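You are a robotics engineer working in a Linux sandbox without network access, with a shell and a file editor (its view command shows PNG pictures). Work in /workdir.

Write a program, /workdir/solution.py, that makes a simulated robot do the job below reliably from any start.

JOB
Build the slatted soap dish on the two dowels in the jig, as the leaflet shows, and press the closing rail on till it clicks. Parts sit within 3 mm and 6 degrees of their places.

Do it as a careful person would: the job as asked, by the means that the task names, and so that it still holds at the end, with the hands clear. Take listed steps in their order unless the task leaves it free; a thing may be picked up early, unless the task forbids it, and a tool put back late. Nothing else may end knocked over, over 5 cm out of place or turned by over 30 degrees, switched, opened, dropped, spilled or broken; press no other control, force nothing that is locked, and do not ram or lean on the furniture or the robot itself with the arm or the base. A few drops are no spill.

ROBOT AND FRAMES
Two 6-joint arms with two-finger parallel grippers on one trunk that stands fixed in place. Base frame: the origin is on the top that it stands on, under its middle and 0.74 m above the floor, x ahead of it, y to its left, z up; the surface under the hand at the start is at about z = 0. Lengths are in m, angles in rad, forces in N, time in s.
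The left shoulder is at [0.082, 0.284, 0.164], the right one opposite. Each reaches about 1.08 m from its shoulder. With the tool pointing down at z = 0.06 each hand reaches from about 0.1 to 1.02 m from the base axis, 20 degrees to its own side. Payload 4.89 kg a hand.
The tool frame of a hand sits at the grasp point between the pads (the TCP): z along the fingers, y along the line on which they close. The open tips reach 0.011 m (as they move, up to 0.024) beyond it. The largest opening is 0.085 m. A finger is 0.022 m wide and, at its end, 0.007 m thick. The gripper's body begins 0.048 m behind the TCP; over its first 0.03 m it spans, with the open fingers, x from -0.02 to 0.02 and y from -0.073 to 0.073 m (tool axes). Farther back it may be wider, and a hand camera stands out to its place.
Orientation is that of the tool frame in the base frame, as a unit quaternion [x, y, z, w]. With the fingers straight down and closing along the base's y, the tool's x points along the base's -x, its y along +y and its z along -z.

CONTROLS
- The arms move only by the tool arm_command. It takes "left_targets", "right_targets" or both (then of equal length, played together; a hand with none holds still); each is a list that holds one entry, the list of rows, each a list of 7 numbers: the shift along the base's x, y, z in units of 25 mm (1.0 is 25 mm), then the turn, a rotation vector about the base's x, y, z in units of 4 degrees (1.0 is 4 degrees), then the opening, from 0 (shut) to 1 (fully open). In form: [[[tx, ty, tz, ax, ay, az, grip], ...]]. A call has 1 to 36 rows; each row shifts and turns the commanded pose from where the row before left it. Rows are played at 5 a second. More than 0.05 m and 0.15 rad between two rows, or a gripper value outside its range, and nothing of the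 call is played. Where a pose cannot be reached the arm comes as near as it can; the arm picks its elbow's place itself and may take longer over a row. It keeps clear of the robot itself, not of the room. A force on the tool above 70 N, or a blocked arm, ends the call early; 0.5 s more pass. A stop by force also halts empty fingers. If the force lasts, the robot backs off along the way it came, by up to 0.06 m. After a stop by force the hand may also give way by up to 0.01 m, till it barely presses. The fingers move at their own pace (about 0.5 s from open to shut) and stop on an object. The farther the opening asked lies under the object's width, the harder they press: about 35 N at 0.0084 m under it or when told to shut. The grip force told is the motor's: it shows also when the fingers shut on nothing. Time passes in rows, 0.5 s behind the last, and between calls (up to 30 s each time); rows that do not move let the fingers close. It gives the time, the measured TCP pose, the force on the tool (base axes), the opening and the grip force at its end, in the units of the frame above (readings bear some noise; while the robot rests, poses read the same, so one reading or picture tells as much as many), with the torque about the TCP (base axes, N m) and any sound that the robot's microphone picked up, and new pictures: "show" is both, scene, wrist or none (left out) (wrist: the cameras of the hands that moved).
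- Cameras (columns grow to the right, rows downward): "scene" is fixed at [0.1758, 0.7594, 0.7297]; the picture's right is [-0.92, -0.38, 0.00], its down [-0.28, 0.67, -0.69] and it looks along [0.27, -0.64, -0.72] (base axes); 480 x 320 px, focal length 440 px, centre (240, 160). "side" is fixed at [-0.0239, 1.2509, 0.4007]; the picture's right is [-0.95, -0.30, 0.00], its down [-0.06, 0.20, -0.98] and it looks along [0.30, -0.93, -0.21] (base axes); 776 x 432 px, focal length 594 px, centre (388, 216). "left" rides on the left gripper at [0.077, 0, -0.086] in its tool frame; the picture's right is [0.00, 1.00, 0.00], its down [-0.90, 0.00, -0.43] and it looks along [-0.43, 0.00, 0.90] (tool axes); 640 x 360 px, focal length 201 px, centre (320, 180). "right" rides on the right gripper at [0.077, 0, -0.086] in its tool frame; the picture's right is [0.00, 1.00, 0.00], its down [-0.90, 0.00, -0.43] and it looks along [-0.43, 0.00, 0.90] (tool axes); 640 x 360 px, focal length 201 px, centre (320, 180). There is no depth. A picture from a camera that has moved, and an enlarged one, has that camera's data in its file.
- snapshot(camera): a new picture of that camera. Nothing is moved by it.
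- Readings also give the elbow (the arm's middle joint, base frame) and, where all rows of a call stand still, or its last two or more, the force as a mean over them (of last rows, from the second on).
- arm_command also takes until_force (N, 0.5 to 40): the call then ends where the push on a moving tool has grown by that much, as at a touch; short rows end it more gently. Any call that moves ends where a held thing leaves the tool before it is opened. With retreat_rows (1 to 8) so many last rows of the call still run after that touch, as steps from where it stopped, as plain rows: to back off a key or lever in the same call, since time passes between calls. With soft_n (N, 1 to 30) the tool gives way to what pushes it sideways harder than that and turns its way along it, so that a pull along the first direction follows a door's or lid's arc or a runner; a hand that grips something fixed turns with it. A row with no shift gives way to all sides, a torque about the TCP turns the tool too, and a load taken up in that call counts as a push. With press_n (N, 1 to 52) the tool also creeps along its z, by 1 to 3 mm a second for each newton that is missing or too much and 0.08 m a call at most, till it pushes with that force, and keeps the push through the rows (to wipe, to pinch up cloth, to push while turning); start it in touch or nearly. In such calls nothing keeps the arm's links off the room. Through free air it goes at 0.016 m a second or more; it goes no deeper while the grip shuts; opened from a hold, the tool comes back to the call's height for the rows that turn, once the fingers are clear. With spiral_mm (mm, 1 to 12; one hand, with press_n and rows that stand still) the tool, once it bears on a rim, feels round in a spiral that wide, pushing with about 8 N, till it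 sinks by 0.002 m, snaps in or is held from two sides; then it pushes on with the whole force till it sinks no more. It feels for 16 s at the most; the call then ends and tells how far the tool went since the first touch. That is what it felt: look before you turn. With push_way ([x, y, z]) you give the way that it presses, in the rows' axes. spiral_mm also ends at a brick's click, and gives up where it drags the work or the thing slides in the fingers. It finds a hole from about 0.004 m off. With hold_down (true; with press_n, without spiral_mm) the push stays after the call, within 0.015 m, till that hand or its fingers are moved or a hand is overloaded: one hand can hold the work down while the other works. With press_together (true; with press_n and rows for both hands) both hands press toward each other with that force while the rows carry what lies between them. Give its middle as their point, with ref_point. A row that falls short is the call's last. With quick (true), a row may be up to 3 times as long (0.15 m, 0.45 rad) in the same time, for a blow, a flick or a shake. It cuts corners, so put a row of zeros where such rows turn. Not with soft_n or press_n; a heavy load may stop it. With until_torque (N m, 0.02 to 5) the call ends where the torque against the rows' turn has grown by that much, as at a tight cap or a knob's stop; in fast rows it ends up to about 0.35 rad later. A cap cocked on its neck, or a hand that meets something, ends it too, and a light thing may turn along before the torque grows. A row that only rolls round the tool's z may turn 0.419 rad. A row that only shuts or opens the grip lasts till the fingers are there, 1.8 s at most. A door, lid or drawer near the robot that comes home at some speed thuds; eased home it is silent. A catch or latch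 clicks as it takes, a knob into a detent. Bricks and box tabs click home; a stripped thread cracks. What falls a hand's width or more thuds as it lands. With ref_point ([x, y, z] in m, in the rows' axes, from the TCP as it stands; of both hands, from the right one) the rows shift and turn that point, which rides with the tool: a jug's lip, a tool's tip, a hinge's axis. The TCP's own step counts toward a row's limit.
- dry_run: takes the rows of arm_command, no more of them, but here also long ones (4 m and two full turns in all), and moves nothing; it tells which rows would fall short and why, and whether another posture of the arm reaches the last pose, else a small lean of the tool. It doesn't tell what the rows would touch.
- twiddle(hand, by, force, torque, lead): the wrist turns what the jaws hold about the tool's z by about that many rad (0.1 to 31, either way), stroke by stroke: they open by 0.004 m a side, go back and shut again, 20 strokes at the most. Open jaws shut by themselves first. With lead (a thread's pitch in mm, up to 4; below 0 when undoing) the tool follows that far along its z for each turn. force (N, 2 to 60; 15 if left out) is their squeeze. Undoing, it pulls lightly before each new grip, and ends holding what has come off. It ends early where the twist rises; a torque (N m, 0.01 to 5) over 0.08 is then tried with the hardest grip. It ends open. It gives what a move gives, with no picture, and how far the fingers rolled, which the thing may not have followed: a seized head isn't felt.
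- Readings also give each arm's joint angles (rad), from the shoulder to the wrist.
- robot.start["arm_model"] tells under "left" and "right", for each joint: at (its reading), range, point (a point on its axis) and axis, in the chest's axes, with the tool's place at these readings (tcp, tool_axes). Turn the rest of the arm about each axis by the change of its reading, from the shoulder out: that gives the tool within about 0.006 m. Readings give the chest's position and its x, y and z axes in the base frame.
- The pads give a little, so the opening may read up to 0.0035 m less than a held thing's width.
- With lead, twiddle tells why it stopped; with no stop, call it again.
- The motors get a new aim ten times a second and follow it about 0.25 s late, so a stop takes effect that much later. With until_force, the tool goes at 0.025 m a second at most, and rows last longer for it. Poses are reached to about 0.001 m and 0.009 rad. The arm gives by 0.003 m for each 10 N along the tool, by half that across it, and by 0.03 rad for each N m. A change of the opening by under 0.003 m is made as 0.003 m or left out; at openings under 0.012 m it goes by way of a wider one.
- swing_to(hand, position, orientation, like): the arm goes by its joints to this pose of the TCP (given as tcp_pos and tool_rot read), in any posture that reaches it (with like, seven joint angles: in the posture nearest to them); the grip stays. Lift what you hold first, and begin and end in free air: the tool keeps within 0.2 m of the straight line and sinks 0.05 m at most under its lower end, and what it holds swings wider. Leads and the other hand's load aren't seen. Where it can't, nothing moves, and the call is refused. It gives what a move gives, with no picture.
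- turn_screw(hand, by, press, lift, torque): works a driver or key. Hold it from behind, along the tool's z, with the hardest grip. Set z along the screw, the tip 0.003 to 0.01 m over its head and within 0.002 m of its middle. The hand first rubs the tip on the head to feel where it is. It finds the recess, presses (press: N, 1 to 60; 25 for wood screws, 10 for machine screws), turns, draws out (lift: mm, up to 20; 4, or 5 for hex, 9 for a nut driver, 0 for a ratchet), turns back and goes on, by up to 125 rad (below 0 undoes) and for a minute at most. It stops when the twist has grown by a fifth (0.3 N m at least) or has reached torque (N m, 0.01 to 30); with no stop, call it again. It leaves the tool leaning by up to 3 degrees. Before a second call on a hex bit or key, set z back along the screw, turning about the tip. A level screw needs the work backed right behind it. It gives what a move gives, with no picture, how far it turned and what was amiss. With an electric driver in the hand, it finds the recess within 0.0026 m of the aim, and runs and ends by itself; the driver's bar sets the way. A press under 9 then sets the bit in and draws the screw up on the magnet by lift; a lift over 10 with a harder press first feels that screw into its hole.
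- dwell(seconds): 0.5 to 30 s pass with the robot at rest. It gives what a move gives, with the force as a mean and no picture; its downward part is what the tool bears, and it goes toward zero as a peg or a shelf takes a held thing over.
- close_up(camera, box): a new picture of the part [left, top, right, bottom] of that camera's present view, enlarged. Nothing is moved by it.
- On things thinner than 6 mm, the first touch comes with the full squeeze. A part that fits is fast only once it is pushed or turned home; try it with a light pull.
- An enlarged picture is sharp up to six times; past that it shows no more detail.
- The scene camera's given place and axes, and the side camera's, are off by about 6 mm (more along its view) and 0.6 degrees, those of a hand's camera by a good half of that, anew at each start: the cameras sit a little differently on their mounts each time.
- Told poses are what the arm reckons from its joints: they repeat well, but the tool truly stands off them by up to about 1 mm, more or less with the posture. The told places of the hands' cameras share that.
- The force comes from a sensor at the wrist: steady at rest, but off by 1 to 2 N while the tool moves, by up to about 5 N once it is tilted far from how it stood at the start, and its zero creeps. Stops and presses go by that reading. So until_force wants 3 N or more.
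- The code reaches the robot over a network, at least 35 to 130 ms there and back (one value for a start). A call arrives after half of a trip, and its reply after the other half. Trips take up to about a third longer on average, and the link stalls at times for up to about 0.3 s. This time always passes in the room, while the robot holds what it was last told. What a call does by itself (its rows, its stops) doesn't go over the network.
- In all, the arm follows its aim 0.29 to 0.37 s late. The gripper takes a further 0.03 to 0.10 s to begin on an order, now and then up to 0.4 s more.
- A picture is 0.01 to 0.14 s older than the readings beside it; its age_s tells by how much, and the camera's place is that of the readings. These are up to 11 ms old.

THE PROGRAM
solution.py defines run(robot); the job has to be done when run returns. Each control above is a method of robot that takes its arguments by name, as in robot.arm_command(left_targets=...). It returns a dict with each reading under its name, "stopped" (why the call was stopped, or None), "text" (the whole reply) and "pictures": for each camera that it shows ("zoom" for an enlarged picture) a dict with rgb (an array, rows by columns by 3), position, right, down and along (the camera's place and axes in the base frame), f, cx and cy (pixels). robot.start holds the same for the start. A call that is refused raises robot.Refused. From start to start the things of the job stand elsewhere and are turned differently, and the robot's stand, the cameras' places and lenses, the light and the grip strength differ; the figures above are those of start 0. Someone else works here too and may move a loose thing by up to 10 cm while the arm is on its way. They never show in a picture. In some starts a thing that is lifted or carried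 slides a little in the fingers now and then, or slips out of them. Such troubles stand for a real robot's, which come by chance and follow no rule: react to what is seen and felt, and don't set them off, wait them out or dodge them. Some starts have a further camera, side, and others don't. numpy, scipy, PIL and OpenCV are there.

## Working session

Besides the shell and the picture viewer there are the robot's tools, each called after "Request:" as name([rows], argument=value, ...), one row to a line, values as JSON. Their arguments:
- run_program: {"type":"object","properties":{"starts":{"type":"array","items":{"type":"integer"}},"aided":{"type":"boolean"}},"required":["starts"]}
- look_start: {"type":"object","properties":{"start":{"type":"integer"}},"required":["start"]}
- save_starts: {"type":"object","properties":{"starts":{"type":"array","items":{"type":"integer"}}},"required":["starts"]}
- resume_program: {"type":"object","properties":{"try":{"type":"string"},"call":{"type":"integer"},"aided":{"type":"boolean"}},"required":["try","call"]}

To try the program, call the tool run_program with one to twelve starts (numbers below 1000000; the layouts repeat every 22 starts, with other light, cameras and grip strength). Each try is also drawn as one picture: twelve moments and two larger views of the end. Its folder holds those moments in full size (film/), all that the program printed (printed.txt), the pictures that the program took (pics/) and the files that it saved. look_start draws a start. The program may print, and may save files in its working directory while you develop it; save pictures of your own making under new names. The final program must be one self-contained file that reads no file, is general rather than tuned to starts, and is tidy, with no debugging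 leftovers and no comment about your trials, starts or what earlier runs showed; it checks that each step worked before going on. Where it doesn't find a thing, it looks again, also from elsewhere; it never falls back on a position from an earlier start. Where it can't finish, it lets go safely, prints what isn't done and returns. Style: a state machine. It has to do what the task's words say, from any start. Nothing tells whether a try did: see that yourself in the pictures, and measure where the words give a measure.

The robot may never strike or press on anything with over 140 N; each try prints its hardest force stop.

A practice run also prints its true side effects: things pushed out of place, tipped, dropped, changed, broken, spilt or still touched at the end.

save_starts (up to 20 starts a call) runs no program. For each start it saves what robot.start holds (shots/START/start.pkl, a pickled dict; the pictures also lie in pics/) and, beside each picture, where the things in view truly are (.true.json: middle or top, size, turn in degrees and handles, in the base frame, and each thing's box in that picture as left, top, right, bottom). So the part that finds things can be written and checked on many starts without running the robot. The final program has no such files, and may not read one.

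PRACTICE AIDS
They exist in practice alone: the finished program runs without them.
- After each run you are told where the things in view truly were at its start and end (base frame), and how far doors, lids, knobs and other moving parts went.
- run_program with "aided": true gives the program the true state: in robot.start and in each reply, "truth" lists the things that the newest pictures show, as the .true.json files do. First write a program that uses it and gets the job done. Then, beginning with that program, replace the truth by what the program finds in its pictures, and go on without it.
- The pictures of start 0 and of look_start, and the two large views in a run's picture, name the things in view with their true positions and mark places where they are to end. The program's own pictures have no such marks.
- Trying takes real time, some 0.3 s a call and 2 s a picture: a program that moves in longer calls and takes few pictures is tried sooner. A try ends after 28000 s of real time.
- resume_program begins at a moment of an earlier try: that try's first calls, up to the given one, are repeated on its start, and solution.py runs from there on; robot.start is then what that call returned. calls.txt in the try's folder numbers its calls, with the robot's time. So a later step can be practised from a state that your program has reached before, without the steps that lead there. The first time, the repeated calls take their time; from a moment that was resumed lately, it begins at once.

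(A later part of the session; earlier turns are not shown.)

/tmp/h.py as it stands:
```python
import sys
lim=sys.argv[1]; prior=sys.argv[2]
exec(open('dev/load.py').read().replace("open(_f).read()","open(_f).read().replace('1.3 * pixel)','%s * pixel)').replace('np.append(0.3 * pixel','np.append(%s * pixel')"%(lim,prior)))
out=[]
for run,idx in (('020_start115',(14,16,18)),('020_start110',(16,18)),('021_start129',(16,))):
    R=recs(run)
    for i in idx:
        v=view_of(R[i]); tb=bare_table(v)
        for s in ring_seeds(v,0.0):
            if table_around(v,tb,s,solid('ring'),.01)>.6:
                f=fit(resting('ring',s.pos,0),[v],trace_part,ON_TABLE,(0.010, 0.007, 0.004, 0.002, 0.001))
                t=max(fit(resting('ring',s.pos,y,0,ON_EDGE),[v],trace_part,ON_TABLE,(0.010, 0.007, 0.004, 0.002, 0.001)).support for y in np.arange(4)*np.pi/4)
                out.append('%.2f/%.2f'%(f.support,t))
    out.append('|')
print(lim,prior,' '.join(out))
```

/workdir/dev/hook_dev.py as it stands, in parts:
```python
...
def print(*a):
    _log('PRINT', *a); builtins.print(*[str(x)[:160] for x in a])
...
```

Request:
run_program(starts=[141,142,143,144,145,146,147])

```text
start 141: the program ran to its end; ended at 578 s after 373 calls; force stops 0; side effects: none; picture: runs/029_start141/film.png
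truly, at the start (base frame, m): spacer ring middle [0.302, -0.105, 0.005], turned 120.0 degrees; spacer ring middle [0.315, -0.147, 0.005], turned 86.0 degrees; dish slat middle [0.203, 0.393, 0.004], turned 133.0 degrees; spacer ring middle [0.153, -0.104, 0.005], turned -25.0 degrees; spacer ring middle [0.245, -0.062, 0.005], turned 95.0 degrees; dish slat middle [0.119, 0.093, 0.004], turned -63.0 degrees; spacer ring middle [0.412, 0.12, 0.005], turned -14.0 degrees; spacer ring middle [0.401, -0.115, 0.005], turned -63.0 degrees; dish slat middle [0.23, 0.258, 0.004], turned 143.0 degrees; spacer ring middle [0.106, -0.201, 0.005], turned -89.0 degrees; spacer ring middle [0.262, -0.121, 0.005], turned 95.0 degrees; dish slat middle [0.406, 0.239, 0.004], turned 102.0 degrees; spacer ring middle [0.347, 0.16, 0.005], turned -119.0 degrees; spacer ring middle [0.183, 0.068, 0.005], turned 90.0 degrees; closing rail middle [0.359, 0.016, 0.006], turned 57.0 degrees; leaflet middle [0.582, 0.057, 0.133], turned -89.0 degrees
truly, at the end (base frame, m): spacer ring middle [0.278, 0.11, 0.078], turned -155.0 degrees; spacer ring middle [0.278, 0.03, 0.078], turned 86.0 degrees; dish slat middle [0.279, 0.07, 0.087], turned 90.0 degrees; spacer ring middle [0.278, 0.11, 0.061], turned 66.0 degrees; spacer ring middle [0.278, 0.03, 0.043], turned 68.0 degrees; dish slat middle [0.278, 0.069, 0.034], turned -90.0 degrees; spacer ring middle [0.278, 0.03, 0.025], turned -23.0 degrees; spacer ring middle [0.278, 0.11, 0.096], turned 18.0 degrees; dish slat middle [0.279, 0.07, 0.069], turned 90.0 degrees; spacer ring middle [0.278, 0.03, 0.096], turned -89.0 degrees; spacer ring middle [0.278, 0.03, 0.061], turned 79.0 degrees; dish slat middle [0.278, 0.07, 0.052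], turned 90.0 degrees; spacer ring middle [0.278, 0.109, 0.043], turned 22.0 degrees; spacer ring middle [0.278, 0.109, 0.025], turned 68.0 degrees; closing rail middle [0.278, 0.07, 0.109], turned -90.0 degrees; dowelled rail middle [0.278, 0.07, 0.059], turned -90.0 degrees
the soap dish is built

start 142: the program ran to its end; ended at 554 s after 362 calls; force stops 0; side effects: none; picture: runs/029_start142/film.png
truly, at the start (base frame, m): spacer ring middle [0.13, 0.063, 0.005], turned -7.0 degrees; spacer ring middle [0.209, -0.06, 0.005], turned -64.0 degrees; dish slat middle [0.262, 0.238, 0.004], turned 80.0 degrees; spacer ring middle [0.219, 0.147, 0.005], turned 97.0 degrees; dish slat middle [0.155, 0.282, 0.004], turned 57.0 degrees; spacer ring middle [0.141, -0.078, 0.005], turned -116.0 degrees; spacer ring middle [0.268, -0.177, 0.005], turned 61.0 degrees; dish slat middle [0.303, 0.42, 0.004], turned -28.0 degrees; spacer ring middle [0.388, -0.109, 0.005], turned 10.0 degrees; spacer ring middle [0.297, -0.077, 0.005], turned 107.0 degrees; dish slat middle [0.384, 0.199, 0.004], turned 131.0 degrees; spacer ring middle [0.225, -0.165, 0.005], turned 73.0 degrees; spacer ring middle [0.169, 0.063, 0.005], turned -71.0 degrees; closing rail middle [0.378, 0.015, 0.006], turned 69.0 degrees; display soap middle [0.588, 0.395, 0.037], turned -81.0 degrees; finished soap dish middle [0.588, 0.395, 0.013], turned -84.0 degrees
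truly, at the end (base frame, m): dish slat middle [0.278, 0.069, 0.034], turned 90.0 degrees; spacer ring middle [0.279, 0.03, 0.096], turned -170.0 degrees; dish slat middle [0.278, 0.07, 0.087], turned 90.0 degrees; spacer ring middle [0.279, 0.11, 0.096], turned 169.0 degrees; dish slat middle [0.278, 0.07, 0.069], turned -90.0 degrees; spacer ring middle [0.278, 0.11, 0.078], turned 101.0 degrees; dish slat middle [0.279, 0.069, 0.052], turned 90.0 degrees; closing rail middle [0.278, 0.07, 0.109], turned -90.0 degrees; dowelled rail middle [0.278, 0.07, 0.059], turned -90.0 degrees; leaflet middle [0.572, 0.07, 0.133], turned -90.0 degrees; letter holder middle [0.288, -0.755, 0.008], turned -90.0 degrees; leaflet middle [0.572, -0.55, 0.133], turned -90.0 degrees; stamp cover middle [0.363, -0.55, 0.015], turned -87.0 degrees; stamp body middle [0.238, -0.55, 0.028], turned -90.0 degrees; letter l block middle [0.26, -0.276, 0.02], turned -90.0 degrees; letter a block middle [0.316, -0.276, 0.02], turned -90.0 degrees
the soap dish is built

start 143: the program ran to its end; ended at 545 s after 358 calls; force stops 0; side effects: none; picture: runs/029_start143/film.png
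truly, at the start (base frame, m): spacer ring middle [0.244, 0.123, 0.005], turned -170.0 degrees; spacer ring middle [0.392, 0.001, 0.005], turned -143.0 degrees; dish slat middle [0.239, 0.382, 0.004], turned -123.0 degrees; spacer ring middle [0.291, 0.198, 0.005], turned -162.0 degrees; spacer ring middle [0.496, -0.207, 0.005], turned -29.0 degrees; dish slat middle [0.371, 0.258, 0.004], turned -83.0 degrees; spacer ring middle [0.396, 0.154, 0.005], turned 64.0 degrees; spacer ring middle [0.42, 0.102, 0.005], turned -130.0 degrees; dish slat middle [0.464, 0.129, 0.004], turned 83.0 degrees; spacer ring middle [0.319, -0.097, 0.005], turned -148.0 degrees; spacer ring middle [0.262, -0.079, 0.005], turned -172.0 degrees; dish slat middle [0.447, 0.282, 0.004], turned 72.0 degrees; spacer ring middle [0.249, -0.017, 0.005], turned 92.0 degrees; spacer ring middle [0.437, -0.105, 0.005], turned -55.0 degrees; closing rail middle [0.17, 0.172, 0.006], turned 173.0 degrees; leaflet middle [0.622, 0.07, 0.133], turned -90.0 degrees
truly, at the end (base frame, m): spacer ring middle [0.329, 0.109, 0.043], turned -111.0 degrees; spacer ring middle [0.329, 0.109, 0.025], turned -158.0 degrees; dish slat middle [0.329, 0.07, 0.087], turned 90.0 degrees; spacer ring middle [0.329, 0.11, 0.061], turned -86.0 degrees; spacer ring middle [0.328, 0.03, 0.096], turned -23.0 degrees; dish slat middle [0.329, 0.069, 0.034], turned -90.0 degrees; spacer ring middle [0.329, 0.11, 0.096], turned 112.0 degrees; spacer ring middle [0.329, 0.11, 0.078], turned 21.0 degrees; dish slat middle [0.329, 0.07, 0.069], turned -90.0 degrees; spacer ring middle [0.329, 0.03, 0.061], turned 137.0 degrees; spacer ring middle [0.329, 0.029, 0.043], turned -170.0 degrees; dish slat middle [0.329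, 0.069, 0.052], turned -90.0 degrees; spacer ring middle [0.329, 0.03, 0.025], turned 92.0 degrees; spacer ring middle [0.328, 0.029, 0.078], turned -57.0 degrees; closing rail middle [0.328, 0.07, 0.109], turned 90.0 degrees; dowelled rail middle [0.328, 0.07, 0.059], turned -90.0 degrees
pick_up, part 13: the fingers did not close on the ring
the soap dish is built

start 144: the program ran to its end; ended at 527 s after 359 calls; force stops 0; side effects: none; picture: runs/029_start144/film.png
truly, at the start (base frame, m): spacer ring middle [0.198, 0.17, 0.005], turned 19.0 degrees; spacer ring middle [0.397, -0.026, 0.005], turned -129.0 degrees; dish slat middle [0.117, 0.311, 0.004], turned -173.0 degrees; spacer ring middle [0.289, -0.165, 0.005], turned 130.0 degrees; spacer ring middle [0.148, 0.134, 0.005], turned 135.0 degrees; dish slat middle [0.306, 0.343, 0.004], turned -87.0 degrees; spacer ring middle [0.256, -0.063, 0.005], turned -97.0 degrees; spacer ring middle [0.296, -0.024, 0.005], turned -57.0 degrees; dish slat middle [0.398, 0.217, 0.004], turned -50.0 degrees; spacer ring middle [0.339, -0.139, 0.005], turned -151.0 degrees; spacer ring middle [0.211, -0.041, 0.005], turned -35.0 degrees; dish slat middle [0.138, 0.058, 0.004], turned -170.0 degrees; spacer ring middle [0.201, -0.119, 0.005], turned -100.0 degrees; spacer ring middle [0.286, 0.234, 0.005], turned -149.0 degrees; closing rail middle [0.389, 0.099, 0.006], turned 39.0 degrees; leaflet middle [0.568, 0.05, 0.133], turned -93.0 degrees
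truly, at the end (base frame, m): spacer ring middle [0.278, 0.08, 0.025], turned 25.0 degrees; spacer ring middle [0.278, 0.079, 0.078], turned -128.0 degrees; dish slat middle [0.279, 0.119, 0.087], turned 90.0 degrees; spacer ring middle [0.278, 0.08, 0.096], turned -141.0 degrees; spacer ring middle [0.278, 0.159, 0.043], turned -135.0 degrees; dish slat middle [0.279, 0.119, 0.069], turned -90.0 degrees; spacer ring middle [0.279, 0.079, 0.061], turned -100.0 degrees; spacer ring middle [0.278, 0.08, 0.043], turned -58.0 degrees; dish slat middle [0.278, 0.119, 0.034], turned -90.0 degrees; spacer ring middle [0.278, 0.16, 0.096], turned -83.0 degrees; spacer ring middle [0.278, 0.16, 0.061], turned 25.0 degrees; dish slat middle [0.278, 0.119, 0.052], turned 90.0 degrees; spacer ring middle [0.278, 0.159, 0.078], turned -10.0 degrees; spacer ring middle [0.278, 0.16, 0.025], turned -43.0 degrees; closing rail middle [0.278, 0.12, 0.109], turned 90.0 degrees; dowelled rail middle [0.278, 0.12, 0.059], turned -90.0 degrees
pick_up, part 12: the fingers did not close on the slat
the soap dish is built

start 145: the program ran to its end; ended at 531 s after 365 calls; force stops 0; side effects: none; picture: runs/029_start145/film.png
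truly, at the start (base frame, m): spacer ring middle [0.444, -0.038, 0.005], turned -53.0 degrees; spacer ring middle [0.254, 0.075, 0.005], turned -45.0 degrees; dish slat middle [0.056, 0.169, 0.004], turned 142.0 degrees; spacer ring middle [0.313, -0.027, 0.005], turned 2.0 degrees; spacer ring middle [0.436, 0.002, 0.005], turned 114.0 degrees; dish slat middle [0.346, 0.41, 0.004], turned -89.0 degrees; spacer ring middle [0.205, 0.176, 0.005], turned -143.0 degrees; spacer ring middle [0.49, -0.019, 0.005], turned -158.0 degrees; dish slat middle [0.268, 0.206, 0.004], turned -79.0 degrees; spacer ring middle [0.196, 0.126, 0.005], turned 40.0 degrees; spacer ring middle [0.32, -0.134, 0.005], turned -23.0 degrees; dish slat middle [0.266, 0.403, 0.004], turned 123.0 degrees; spacer ring middle [0.403, -0.072, 0.005], turned 96.0 degrees; spacer ring middle [0.206, -0.013, 0.005], turned 165.0 degrees; closing rail middle [0.433, 0.125, 0.006], turned -120.0 degrees; display soap middle [0.638, 0.445, 0.037], turned -81.0 degrees
truly, at the end (base frame, m): spacer ring middle [0.328, 0.08, 0.078], turned -54.0 degrees; spacer ring middle [0.329, 0.16, 0.025], turned -45.0 degrees; dish slat middle [0.328, 0.12, 0.069], turned 90.0 degrees; spacer ring middle [0.329, 0.08, 0.043], turned 2.0 degrees; spacer ring middle [0.329, 0.159, 0.061], turned -156.0 degrees; dish slat middle [0.329, 0.119, 0.052], turned -90.0 degrees; spacer ring middle [0.328, 0.08, 0.025], turned -144.0 degrees; spacer ring middle [0.328, 0.08, 0.096], turned -158.0 degrees; dish slat middle [0.329, 0.12, 0.034], turned -90.0 degrees; spacer ring middle [0.329, 0.16, 0.043], turned 129.0 degrees; spacer ring middle [0.328, 0.16, 0.096], turned 67.0 degrees; dish slat middle [0.328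, 0.119, 0.087], turned 90.0 degrees; spacer ring middle [0.328, 0.16, 0.078], turned -174.0 degrees; spacer ring middle [0.328, 0.079, 0.061], turned 156.0 degrees; closing rail middle [0.328, 0.12, 0.109], turned -90.0 degrees; dowelled rail middle [0.328, 0.12, 0.059], turned -90.0 degrees
pick_up, part 15: the fingers did not close on the rail
the soap dish is built

start 146: the program ran to its end; ended at 602 s after 396 calls; force stops 0; side effects: none; picture: runs/029_start146/film.png
truly, at the start (base frame, m): spacer ring middle [0.266, 0.095, 0.005], turned 176.0 degrees; spacer ring middle [0.428, 0.079, 0.005], turned 103.0 degrees; dish slat middle [0.212, 0.124, 0.004], turned 89.0 degrees; spacer ring middle [0.406, -0.019, 0.005], turned -120.0 degrees; spacer ring middle [0.474, -0.069, 0.005], turned 146.0 degrees; dish slat middle [0.131, 0.294, 0.004], turned 82.0 degrees; spacer ring middle [0.471, 0.032, 0.005], turned 60.0 degrees; spacer ring middle [0.302, -0.025, 0.005], turned 94.0 degrees; dish slat middle [0.241, 0.262, 0.004], turned -132.0 degrees; spacer ring middle [0.484, 0.094, 0.005], turned 173.0 degrees; spacer ring middle [0.255, -0.05, 0.005], turned -171.0 degrees; dish slat middle [0.406, 0.366, 0.004], turned -82.0 degrees; spacer ring middle [0.376, -0.061, 0.005], turned -57.0 degrees; spacer ring middle [0.42, -0.08, 0.005], turned -51.0 degrees; closing rail middle [0.449, 0.158, 0.006], turned -7.0 degrees; leaflet middle [0.631, 0.126, 0.133], turned -89.0 degrees
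truly, at the end (base frame, m): spacer ring middle [0.328, 0.159, 0.025], turned 174.0 degrees; spacer ring middle [0.328, 0.159, 0.043], turned -164.0 degrees; dish slat middle [0.328, 0.12, 0.034], turned -90.0 degrees; spacer ring middle [0.328, 0.079, 0.078], turned -102.0 degrees; spacer ring middle [0.328, 0.16, 0.096], turned 176.0 degrees; dish slat middle [0.328, 0.119, 0.087], turned 90.0 degrees; spacer ring middle [0.328, 0.08, 0.043], turned 68.0 degrees; spacer ring middle [0.328, 0.08, 0.096], turned 145.0 degrees; dish slat middle [0.328, 0.12, 0.069], turned 90.0 degrees; spacer ring middle [0.328, 0.08, 0.025], turned 171.0 degrees; spacer ring middle [0.328, 0.16, 0.061], turned -75.0 degrees; dish slat middle [0.328, 0.12, 0.052], turned -90.0 degrees; spacer ring middle [0.328, 0.16, 0.078], turned 28.0 degrees; spacer ring middle [0.328, 0.08, 0.061], turned -52.0 degrees; closing rail middle [0.328, 0.12, 0.109], turned -90.0 degrees; dowelled rail middle [0.328, 0.12, 0.059], turned -90.0 degrees
pick_up, part 2: the fingers did not close on the ring
the soap dish is built

start 147: the program ran to its end; ended at 575 s after 380 calls; force stops 0; side effects: none; picture: runs/029_start147/film.png
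truly, at the start (base frame, m): spacer ring middle [0.34, -0.095, 0.005], turned 14.0 degrees; spacer ring middle [0.235, -0.008, 0.005], turned -7.0 degrees; dish slat middle [0.173, 0.302, 0.004], turned -4.0 degrees; spacer ring middle [0.282, -0.116, 0.005], turned 76.0 degrees; spacer ring middle [0.373, -0.049, 0.005], turned -161.0 degrees; dish slat middle [0.123, 0.111, 0.004], turned 180.0 degrees; spacer ring middle [0.416, -0.035, 0.005], turned -153.0 degrees; spacer ring middle [0.192, 0.037, 0.005], turned -152.0 degrees; dish slat middle [0.417, 0.103, 0.004], turned -87.0 degrees; spacer ring middle [0.384, 0.212, 0.005], turned 154.0 degrees; spacer ring middle [0.151, -0.16, 0.005], turned -173.0 degrees; dish slat middle [0.382, 0.35, 0.004], turned 23.0 degrees; spacer ring middle [0.24, 0.196, 0.005], turned 80.0 degrees; spacer ring middle [0.226, -0.127, 0.005], turned -2.0 degrees; closing rail middle [0.365, 0.065, 0.006], turned -94.0 degrees; leaflet middle [0.575, 0.054, 0.133], turned -90.0 degrees
truly, at the end (base frame, m): spacer ring middle [0.279, 0.11, 0.061], turned 128.0 degrees; spacer ring middle [0.279, 0.109, 0.025], turned -34.0 degrees; dish slat middle [0.278, 0.069, 0.087], turned -90.0 degrees; spacer ring middle [0.279, 0.03, 0.078], turned 69.0 degrees; spacer ring middle [0.279, 0.03, 0.043], turned -135.0 degrees; dish slat middle [0.279, 0.07, 0.034], turned 90.0 degrees; spacer ring middle [0.279, 0.03, 0.061], turned -156.0 degrees; spacer ring middle [0.279, 0.03, 0.025], turned -155.0 degrees; dish slat middle [0.279, 0.07, 0.069], turned -90.0 degrees; spacer ring middle [0.279, 0.109, 0.078], turned -114.0 degrees; spacer ring middle [0.278, 0.03, 0.096], turned -173.0 degrees; dish slat middle [0.279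, 0.07, 0.052], turned -90.0 degrees; spacer ring middle [0.279, 0.109, 0.043], turned 157.0 degrees; spacer ring middle [0.278, 0.11, 0.096], turned 86.0 degrees; closing rail middle [0.278, 0.07, 0.109], turned 90.0 degrees; dowelled rail middle [0.278, 0.07, 0.059], turned -90.0 degrees
pick_up, part 1: the fingers did not close on the ring
the soap dish is built
```

Request:
run_program(starts=[148,149,150,151,152,153,158])

```text
start 148: the program ran to its end; ended at 582 s after 386 calls; force stops 0; side effects: none; picture: runs/030_start148/film.png
truly, at the start (base frame, m): spacer ring middle [0.242, 0.185, 0.005], turned -65.0 degrees; spacer ring middle [0.27, 0.056, 0.005], turned -61.0 degrees; dish slat middle [0.216, 0.278, 0.004], turned 162.0 degrees; spacer ring middle [0.239, -0.102, 0.005], turned -82.0 degrees; spacer ring middle [0.463, 0.155, 0.005], turned -175.0 degrees; dish slat middle [0.428, 0.059, 0.004], turned 104.0 degrees; spacer ring middle [0.401, -0.028, 0.005], turned 117.0 degrees; spacer ring middle [0.374, -0.102, 0.005], turned 22.0 degrees; dish slat middle [0.496, 0.394, 0.004], turned 92.0 degrees; spacer ring middle [0.27, -0.034, 0.005], turned 126.0 degrees; spacer ring middle [0.428, -0.087, 0.005], turned -27.0 degrees; dish slat middle [0.456, 0.277, 0.004], turned 92.0 degrees; spacer ring middle [0.273, 0.012, 0.005], turned 16.0 degrees; spacer ring middle [0.342, -0.028, 0.005], turned -35.0 degrees; closing rail middle [0.531, -0.187, 0.006], turned 155.0 degrees; display soap middle [0.638, 0.445, 0.037], turned -81.0 degrees
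truly, at the end (base frame, m): spacer ring middle [0.329, 0.159, 0.043], turned 11.0 degrees; spacer ring middle [0.328, 0.079, 0.025], turned -57.0 degrees; dish slat middle [0.328, 0.12, 0.087], turned 90.0 degrees; spacer ring middle [0.329, 0.08, 0.096], turned -82.0 degrees; spacer ring middle [0.328, 0.079, 0.043], turned -174.0 degrees; dish slat middle [0.328, 0.119, 0.034], turned 90.0 degrees; spacer ring middle [0.328, 0.159, 0.078], turned -157.0 degrees; spacer ring middle [0.328, 0.079, 0.078], turned 22.0 degrees; dish slat middle [0.328, 0.12, 0.069], turned 90.0 degrees; spacer ring middle [0.329, 0.159, 0.061], turned -145.0 degrees; spacer ring middle [0.328, 0.159, 0.096], turned 67.0 degrees; dish slat middle [0.329, 0.119, 0.052], turned 90.0 degrees; spacer ring middle [0.329, 0.159, 0.025], turned 22.0 degrees; spacer ring middle [0.328, 0.079, 0.061], turned -33.0 degrees; closing rail middle [0.328, 0.12, 0.109], turned 90.0 degrees; dowelled rail middle [0.328, 0.12, 0.059], turned -90.0 degrees
the ring has slid in the fingers
the ring has slid in the fingers
the ring has slid in the fingers
the soap dish is built

start 149: the program ran to its end; ended at 554 s after 371 calls; force stops 0; side effects: none; picture: runs/030_start149/film.png
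truly, at the start (base frame, m): spacer ring middle [0.254, 0.173, 0.005], turned -81.0 degrees; spacer ring middle [0.272, -0.067, 0.005], turned 154.0 degrees; dish slat middle [0.213, 0.289, 0.004], turned -178.0 degrees; spacer ring middle [0.258, 0.209, 0.005], turned -150.0 degrees; spacer ring middle [0.257, -0.027, 0.005], turned 172.0 degrees; dish slat middle [0.21, 0.396, 0.004], turned 114.0 degrees; spacer ring middle [0.393, 0.21, 0.005], turned 156.0 degrees; spacer ring middle [0.491, 0.077, 0.005], turned 107.0 degrees; dish slat middle [0.348, 0.42, 0.004], turned -74.0 degrees; spacer ring middle [0.454, 0.077, 0.005], turned -127.0 degrees; spacer ring middle [0.479, 0.032, 0.005], turned -76.0 degrees; dish slat middle [0.462, 0.358, 0.004], turned -120.0 degrees; spacer ring middle [0.467, -0.131, 0.005], turned 112.0 degrees; spacer ring middle [0.349, 0.277, 0.005], turned 88.0 degrees; closing rail middle [0.406, 0.098, 0.006], turned 86.0 degrees; leaflet middle [0.623, 0.103, 0.133], turned -90.0 degrees
truly, at the end (base frame, m): spacer ring middle [0.328, 0.079, 0.096], turned -80.0 degrees; spacer ring middle [0.328, 0.08, 0.043], turned 158.0 degrees; dish slat middle [0.328, 0.12, 0.069], turned 90.0 degrees; spacer ring middle [0.328, 0.16, 0.096], turned -85.0 degrees; spacer ring middle [0.329, 0.16, 0.043], turned -113.0 degrees; dish slat middle [0.329, 0.119, 0.087], turned 90.0 degrees; spacer ring middle [0.328, 0.159, 0.025], turned 161.0 degrees; spacer ring middle [0.328, 0.08, 0.078], turned 110.0 degrees; dish slat middle [0.328, 0.12, 0.052], turned -90.0 degrees; spacer ring middle [0.328, 0.079, 0.061], turned -127.0 degrees; spacer ring middle [0.329, 0.159, 0.078], turned -65.0 degrees; dish slat middle [0.329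, 0.12, 0.034], turned 90.0 degrees; spacer ring middle [0.328, 0.16, 0.061], turned -143.0 degrees; spacer ring middle [0.328, 0.08, 0.025], turned 86.0 degrees; closing rail middle [0.328, 0.12, 0.109], turned 90.0 degrees; dowelled rail middle [0.328, 0.12, 0.059], turned -90.0 degrees
the soap dish is built

start 150: the program ran to its end; ended at 934 s after 620 calls; force stops 0; side effects: none; picture: runs/030_start150/film.png
truly, at the start (base frame, m): spacer ring middle [0.273, -0.133, 0.005], turned 18.0 degrees; spacer ring middle [0.245, -0.074, 0.005], turned 85.0 degrees; dish slat middle [0.18, 0.212, 0.004], turned 141.0 degrees; spacer ring middle [0.4, 0.073, 0.005], turned -143.0 degrees; spacer ring middle [0.457, 0.199, 0.005], turned -69.0 degrees; dish slat middle [0.324, 0.307, 0.004], turned 127.0 degrees; spacer ring middle [0.331, -0.033, 0.005], turned 99.0 degrees; spacer ring middle [0.185, 0.097, 0.005], turned 147.0 degrees; dish slat middle [0.485, 0.422, 0.004], turned -151.0 degrees; spacer ring middle [0.405, -0.026, 0.005], turned -14.0 degrees; spacer ring middle [0.248, 0.127, 0.005], turned -9.0 degrees; dish slat middle [0.441, 0.028, 0.004], turned -172.0 degrees; spacer ring middle [0.349, -0.131, 0.005], turned -81.0 degrees; spacer ring middle [0.381, 0.146, 0.005], turned 53.0 degrees; closing rail middle [0.493, -0.194, 0.006], turned -138.0 degrees; leaflet middle [0.622, 0.12, 0.133], turned -90.0 degrees
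truly, at the end (base frame, m): spacer ring middle [0.328, 0.16, 0.096], turned 129.0 degrees; spacer ring middle [0.328, 0.16, 0.078], turned 174.0 degrees; dish slat middle [0.328, 0.12, 0.087], turned 90.0 degrees; spacer ring middle [0.329, 0.079, 0.096], turned 22.0 degrees; spacer ring middle [0.329, 0.079, 0.043], turned -68.0 degrees; dish slat middle [0.329, 0.12, 0.052], turned 90.0 degrees; spacer ring middle [0.329, 0.08, 0.061], turned 99.0 degrees; spacer ring middle [0.329, 0.159, 0.043], turned -117.0 degrees; dish slat middle [0.328, 0.119, 0.069], turned 90.0 degrees; spacer ring middle [0.329, 0.159, 0.061], turned 49.0 degrees; spacer ring middle [0.328, 0.08, 0.025], turned -16.0 degrees; dish slat middle [0.329, 0.119, 0.034], turned 90.0 degrees; spacer ring middle [0.328, 0.08, 0.078], turned -81.0 degrees; spacer ring middle [0.329, 0.159, 0.025], turned -22.0 degrees; closing rail middle [0.328, 0.12, 0.109], turned -90.0 degrees; dowelled rail middle [0.328, 0.12, 0.059], turned -90.0 degrees
aim, part 1: stopped in row 4 (left hand): the held thing left the tool; the commanded pose is now the measured one
aim, part 6: stopped in row 5 (left hand): the held thing left the tool; the commanded pose is now the measured one
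aim, part 12: stopped in row 3 (left hand): the held thing left the tool; the commanded pose is now the measured one
aim, part 12: stopped in row 6 (left hand): the held thing left the tool; the commanded pose is now the measured one
aim, part 12: the slat has slipped out
the ring has slid in the fingers
aim, part 15: stopped in row 1 (left hand): the held thing left the tool; the commanded pose is now the measured one
pick_up, part 15: stopped in row 4 (left hand): the held thing left the tool; the commanded pose is now the measured one
the soap dish is built

start 151: the program ran to its end; ended at 612 s after 388 calls; force stops 0; side effects: none; picture: runs/030_start151/film.png
truly, at the start (base frame, m): spacer ring middle [0.325, -0.112, 0.005], turned -150.0 degrees; spacer ring middle [0.38, 0.176, 0.005], turned 40.0 degrees; dish slat middle [0.142, 0.302, 0.004], turned -26.0 degrees; spacer ring middle [0.313, -0.071, 0.005], turned 6.0 degrees; spacer ring middle [0.373, 0.005, 0.005], turned 6.0 degrees; dish slat middle [0.236, 0.256, 0.004], turned 87.0 degrees; spacer ring middle [0.272, 0.053, 0.005], turned 3.0 degrees; spacer ring middle [0.475, -0.115, 0.005], turned 102.0 degrees; dish slat middle [0.286, 0.391, 0.004], turned 70.0 degrees; spacer ring middle [0.364, -0.114, 0.005], turned -153.0 degrees; spacer ring middle [0.244, 0.163, 0.005], turned 142.0 degrees; dish slat middle [0.444, 0.359, 0.004], turned -168.0 degrees; spacer ring middle [0.418, -0.064, 0.005], turned 18.0 degrees; spacer ring middle [0.224, 0.026, 0.005], turned -7.0 degrees; closing rail middle [0.457, 0.168, 0.006], turned 83.0 degrees; leaflet middle [0.622, -0.5, 0.133], turned -90.0 degrees
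truly, at the end (base frame, m): spacer ring middle [0.328, 0.08, 0.078], turned -156.0 degrees; spacer ring middle [0.328, 0.079, 0.096], turned -157.0 degrees; dish slat middle [0.328, 0.12, 0.087], turned -90.0 degrees; spacer ring middle [0.329, 0.16, 0.078], turned 96.0 degrees; spacer ring middle [0.328, 0.159, 0.025], turned -64.0 degrees; dish slat middle [0.328, 0.12, 0.052], turned -90.0 degrees; spacer ring middle [0.329, 0.08, 0.025], turned 4.0 degrees; spacer ring middle [0.329, 0.16, 0.096], turned -172.0 degrees; dish slat middle [0.328, 0.12, 0.069], turned -90.0 degrees; spacer ring middle [0.329, 0.16, 0.061], turned -172.0 degrees; dish slat middle [0.328, 0.119, 0.034], turned 90.0 degrees; spacer ring middle [0.328, 0.08, 0.043], turned 22.0 degrees; spacer ring middle [0.328, 0.16, 0.043], turned 82.0 degrees; closing rail middle [0.328, 0.12, 0.109], turned -90.0 degrees; dowelled rail middle [0.328, 0.12, 0.059], turned -90.0 degrees; leaflet middle [0.629, 0.13, 0.133], turned -91.0 degrees
the soap dish is built

start 152: the program ran to its end; ended at 578 s after 362 calls; force stops 0; side effects: none; picture: runs/030_start152/film.png
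truly, at the start (base frame, m): spacer ring middle [0.277, -0.166, 0.005], turned -45.0 degrees; spacer ring middle [0.305, -0.073, 0.005], turned 122.0 degrees; dish slat middle [0.256, 0.371, 0.004], turned -172.0 degrees; spacer ring middle [0.165, -0.136, 0.005], turned -145.0 degrees; spacer ring middle [0.224, 0.002, 0.005], turned -134.0 degrees; dish slat middle [0.183, 0.119, 0.004], turned -150.0 degrees; spacer ring middle [0.265, -0.088, 0.005], turned -5.0 degrees; spacer ring middle [0.049, -0.116, 0.005], turned 108.0 degrees; dish slat middle [0.029, 0.17, 0.004], turned 79.0 degrees; spacer ring middle [0.243, -0.123, 0.005], turned -134.0 degrees; spacer ring middle [0.337, 0.148, 0.005], turned 23.0 degrees; dish slat middle [0.195, 0.251, 0.004], turned 66.0 degrees; spacer ring middle [0.34, 0.195, 0.005], turned -123.0 degrees; spacer ring middle [0.397, -0.14, 0.005], turned -7.0 degrees; closing rail middle [0.134, 0.007, 0.006], turned 154.0 degrees; leaflet middle [0.575, 0.04, 0.133], turned -90.0 degrees
truly, at the end (base frame, m): spacer ring middle [0.278, 0.029, 0.078], turned -44.0 degrees; spacer ring middle [0.278, 0.029, 0.043], turned 98.0 degrees; dish slat middle [0.278, 0.07, 0.069], turned 90.0 degrees; spacer ring middle [0.278, 0.109, 0.078], turned -83.0 degrees; spacer ring middle [0.278, 0.03, 0.025], turned -133.0 degrees; dish slat middle [0.279, 0.069, 0.034], turned 90.0 degrees; spacer ring middle [0.278, 0.029, 0.061], turned -6.0 degrees; spacer ring middle [0.278, 0.029, 0.096], turned 128.0 degrees; dish slat middle [0.278, 0.069, 0.052], turned -90.0 degrees; spacer ring middle [0.278, 0.109, 0.061], turned -3.0 degrees; spacer ring middle [0.278, 0.109, 0.025], turned 172.0 degrees; dish slat middle [0.278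, 0.07, 0.087], turned 90.0 degrees; spacer ring middle [0.278, 0.109, 0.043], turned -7.0 degrees; spacer ring middle [0.278, 0.109, 0.096], turned 81.0 degrees; closing rail middle [0.278, 0.07, 0.109], turned 90.0 degrees; dowelled rail middle [0.278, 0.07, 0.059], turned -90.0 degrees
the soap dish is built

start 153: the program ran to its end; ended at 589 s after 378 calls; force stops 0; side effects: none; picture: runs/030_start153/film.png
truly, at the start (base frame, m): spacer ring middle [0.416, 0.112, 0.005], turned -14.0 degrees; spacer ring middle [0.345, -0.037, 0.005], turned 119.0 degrees; dish slat middle [0.265, 0.332, 0.004], turned -167.0 degrees; spacer ring middle [0.162, -0.054, 0.005], turned 36.0 degrees; spacer ring middle [0.297, 0.264, 0.005], turned -143.0 degrees; dish slat middle [0.232, 0.091, 0.004], turned -128.0 degrees; spacer ring middle [0.398, 0.163, 0.005], turned -120.0 degrees; spacer ring middle [0.222, -0.157, 0.005], turned 76.0 degrees; dish slat middle [0.447, 0.219, 0.004], turned -167.0 degrees; spacer ring middle [0.387, -0.098, 0.005], turned -39.0 degrees; spacer ring middle [0.244, -0.031, 0.005], turned -145.0 degrees; dish slat middle [0.405, 0.397, 0.004], turned -136.0 degrees; spacer ring middle [0.46, -0.175, 0.005], turned 61.0 degrees; spacer ring middle [0.469, 0.146, 0.005], turned 179.0 degrees; closing rail middle [0.408, 0.017, 0.006], turned -110.0 degrees; leaflet middle [0.622, 0.12, 0.133], turned -90.0 degrees
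truly, at the end (base frame, m): spacer ring middle [0.329, 0.16, 0.043], turned 92.0 degrees; spacer ring middle [0.328, 0.08, 0.025], turned 108.0 degrees; dish slat middle [0.329, 0.119, 0.087], turned 90.0 degrees; spacer ring middle [0.328, 0.159, 0.025], turned -148.0 degrees; dish slat middle [0.329, 0.12, 0.052], turned 90.0 degrees; spacer ring middle [0.328, 0.159, 0.061], turned 45.0 degrees; spacer ring middle [0.328, 0.08, 0.078], turned 54.0 degrees; dish slat middle [0.329, 0.119, 0.034], turned 90.0 degrees; spacer ring middle [0.328, 0.079, 0.061], turned -38.0 degrees; spacer ring middle [0.329, 0.079, 0.043], turned -147.0 degrees; dish slat middle [0.328, 0.12, 0.069], turned 90.0 degrees; spacer ring middle [0.328, 0.16, 0.096], turned -87.0 degrees; spacer ring middle [0.328, 0.08, 0.096], turned -175.0 degrees; closing rail middle [0.328, 0.12, 0.109], turned 90.0 degrees; dowelled rail middle [0.328, 0.12, 0.059], turned -90.0 degrees; leaflet middle [0.622, 0.12, 0.133], turned -90.0 degrees
pick_up, part 1: the fingers did not close on the ring
aim, part 13: stopped in row 12 (left hand): the held thing left the tool; the commanded pose is now the measured one
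the soap dish is built

start 158: the program ran to its end; ended at 587 s after 410 calls; force stops 0; side effects: none; picture: runs/030_start158/film.png
truly, at the start (base frame, m): spacer ring middle [0.133, 0.035, 0.005], turned 20.0 degrees; dish slat middle [0.248, -0.11, 0.004], turned 176.0 degrees; spacer ring middle [0.196, -0.169, 0.005], turned -28.0 degrees; dish slat middle [0.108, 0.18, 0.004], turned 31.0 degrees; dish slat middle [0.236, 0.248, 0.004], turned -92.0 degrees; spacer ring middle [0.269, -0.062, 0.005], turned -121.0 degrees; spacer ring middle [0.174, -0.014, 0.005], turned -179.0 degrees; dish slat middle [0.264, 0.411, 0.004], turned 85.0 degrees; spacer ring middle [0.321, -0.207, 0.005], turned 51.0 degrees; spacer ring middle [0.118, -0.102, 0.005], turned 83.0 degrees; closing rail middle [0.377, 0.173, 0.006], turned 108.0 degrees; leaflet middle [0.522, 0.07, 0.133], turned -90.0 degrees; leaflet middle [0.522, -0.55, 0.133], turned -90.0 degrees; display soap middle [0.538, 0.395, 0.037], turned -81.0 degrees; finished soap dish middle [0.538, 0.395, 0.013], turned -84.0 degrees; dowelled rail middle [0.228, 0.07, 0.059], turned -90.0 degrees
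truly, at the end (base frame, m): dish slat middle [0.229, 0.069, 0.034], turned 90.0 degrees; dish slat middle [0.229, 0.069, 0.052], turned -90.0 degrees; dish slat middle [0.229, 0.069, 0.069], turned -90.0 degrees; dish slat middle [0.228, 0.069, 0.087], turned -90.0 degrees; spacer ring middle [0.228, 0.11, 0.096], turned 141.0 degrees; closing rail middle [0.377, 0.173, 0.006], turned 108.0 degrees; dowelled rail middle [0.228, 0.07, 0.059], turned -90.0 degrees; leaflet middle [0.522, 0.07, 0.133], turned -90.0 degrees; leaflet middle [0.522, -0.55, 0.133], turned -90.0 degrees; letter a block middle [0.266, -0.276, 0.02], turned -90.0 degrees; letter l block middle [0.21, -0.276, 0.02], turned -90.0 degrees; letter holder middle [0.238, -0.755, 0.008], turned -90.0 degrees; stamp cover middle [0.313, -0.55, 0.015], turned -87.0 degrees; letter e block middle [0.266, -0.322, 0.02], turned -90.0 degrees; letter m block middle [0.21, -0.322, 0.02], turned -90.0 degrees; stamp body middle [0.188, -0.55, 0.028], turned -90.0 degrees
no ring can be found or reached
not done: ring, rail not fixed on the dowels
```

```bash
cd /workdir; python3 - <<'EOF'
import json,glob
S={}
for f in glob.glob('shots/4/pics/*.true.json'):
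    d=json.load(open(f)); items=d if isinstance(d,list) else d.get('things',d)
    for t in items:
        if 'ring' in t['name']: S[tuple(round(v*1e3) for v in t['centre'][:2])]=1
print('truth',sorted(S))
EOF
grep -v "^  #" runs/030_start158/log.txt | awk '/== survey/{n++} n==2' | head -18 | cut -c1-70 | tr -s ' ' | tr '\n' '|'; echo; grep -A1 "== approach" runs/030_start158/log.txt >/dev/null; awk '/== choose step 13/{f=1} f' runs/030_start158/log.txt | grep -v "pic \| l n=" | sed -E 's/#[0-9]+//; s/row [0-9, ]+//g; s/short by.*//' | tr -s ' ' | cut -c1-110 | uniq -c | head -14
```

```text
truth [(43, 58), (91, 54), (118, -102), (133, 35), (174, -14), (196, -169), (269, -62), (302, 40), (319, 122), (321, -207)]
== survey step 0 att 0| jig jig [226.87 70.86 20. ] yaw -89.7 tilt 0.4 sup 0.91| ring [ 196.81 -170.18 5. ] yaw -0.1 tilt 0.0 sup 1.00| ring [ 118.19 -103.36 5. ] yaw 1.0 tilt 0.0 sup 1.00| ring [269.01 -62.69 5. ] yaw -6.9 tilt 0.0 sup 1.00| ring [173.35 -15.02 5. ] yaw -0.9 tilt 0.0 sup 1.00| ring [131.75 33.55 5. ] yaw -0.9 tilt 0.0 sup 1.00| ring [89.98 52.69 5. ] yaw 7.2 tilt 0.0 sup 1.00| slat [106.3 179.48 4. ] yaw 30.9 tilt 0.0 sup 1.00| ring [ 321.68 -207.75 5. ] yaw 9.6 tilt 0.0 sup 1.00| ring [301.44 39.83 5. ] yaw -1.2 tilt 0.0 sup 1.00| ring [318.34 121.95 5. ] yaw -0.5 tilt 0.0 sup 1.00| slat [233.72 247.73 4. ] yaw 88.5 tilt 0.0 sup 1.00| rail [375.84 172.79 6. ] yaw 108.3 tilt 0.0 sup 1.00| slat [ 247.59 -111.54 4. ] yaw 176.8 tilt 0.0 sup 0.93| slat [261.4 411.89 4. ] yaw 85.2 tilt 0.0 sup 0.93|== search_jig step 0 att 0| ring [269.01 -62.69 5. ] yaw -6.9 tilt 0.0 sup 1.00 bottom 0.0|
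      1 == choose step 13 att 0
      1  Grasp ring [ 321.05 -205.67 5. ] yaw 9.4 tilt 0.0 sup 1.00 yaw -90 pitch 0.00 off 0.000
      1 == survey step 13 att 0
      1  jig jig [226.87 70.86 20. ] yaw -89.7 tilt 0.4 sup 0.91
      1  rail [376.11 172.89 6. ] yaw 108.3 tilt 0.0 sup 1.00
      1 == search_jig step 13 att 0
      1 == choose step 13 att 0
      1  Grasp ring [ 321.05 -205.67 5. ] yaw 9.4 tilt 0.0 sup 1.00 yaw -90 pitch 0.00 off 0.000
      1 == survey step 13 att 0
      1  jig jig [226.87 70.86 20. ] yaw -89.7 tilt 0.4 sup 0.91
      1  rail [375.38 173.55 6. ] yaw 108.3 tilt 0.0 sup 0.98
      1 == search_jig step 13 att 0
      1 == choose step 13 att 0
      1  Grasp ring [ 321.05 -205.67 5. ] yaw 9.4 tilt 0.0 sup 1.00 yaw -90 pitch 0.00 off 0.000
```

```bash
cd /workdir; ls; ls runs | tail -30; wc -l src/*.py; cat mk.sh
```

```text
__pycache__
dev
mk.sh
mont.py
pics
plotlay.py
runs
shots
solution.py
src
src_v1
src_v2
src_v3
src_v3b
src_v3c
src_v4a
src_v4b
start0
truthlist.py
024_start115
024_start127
024_start5
025_start115
025_start127
025_start5
026_start5
027_start5
028_start132
028_start133
028_start134
028_start135
028_start137
028_start138
028_start139
028_start140
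029_start141
029_start142
029_start143
029_start144
029_start145
029_start146
029_start147
030_start148
030_start149
030_start150
030_start151
030_start152
030_start153
030_start158
   36 src/a_head.py
  138 src/b_geom.py
  188 src/c_edges.py
  228 src/d_find.py
  176 src/e_hand.py
  204 src/f_room.py
  500 src/g_build.py
 1470 total
#!/bin/sh
# ./mk.sh -> final program;  ./mk.sh dev -> with logging hooks
cd /workdir
cat src/[a-y]_*.py > solution.py
for h in "$@"; do cat dev/hook_$h.py >> solution.py; done
python3 -m py_compile solution.py && wc -l solution.py
```

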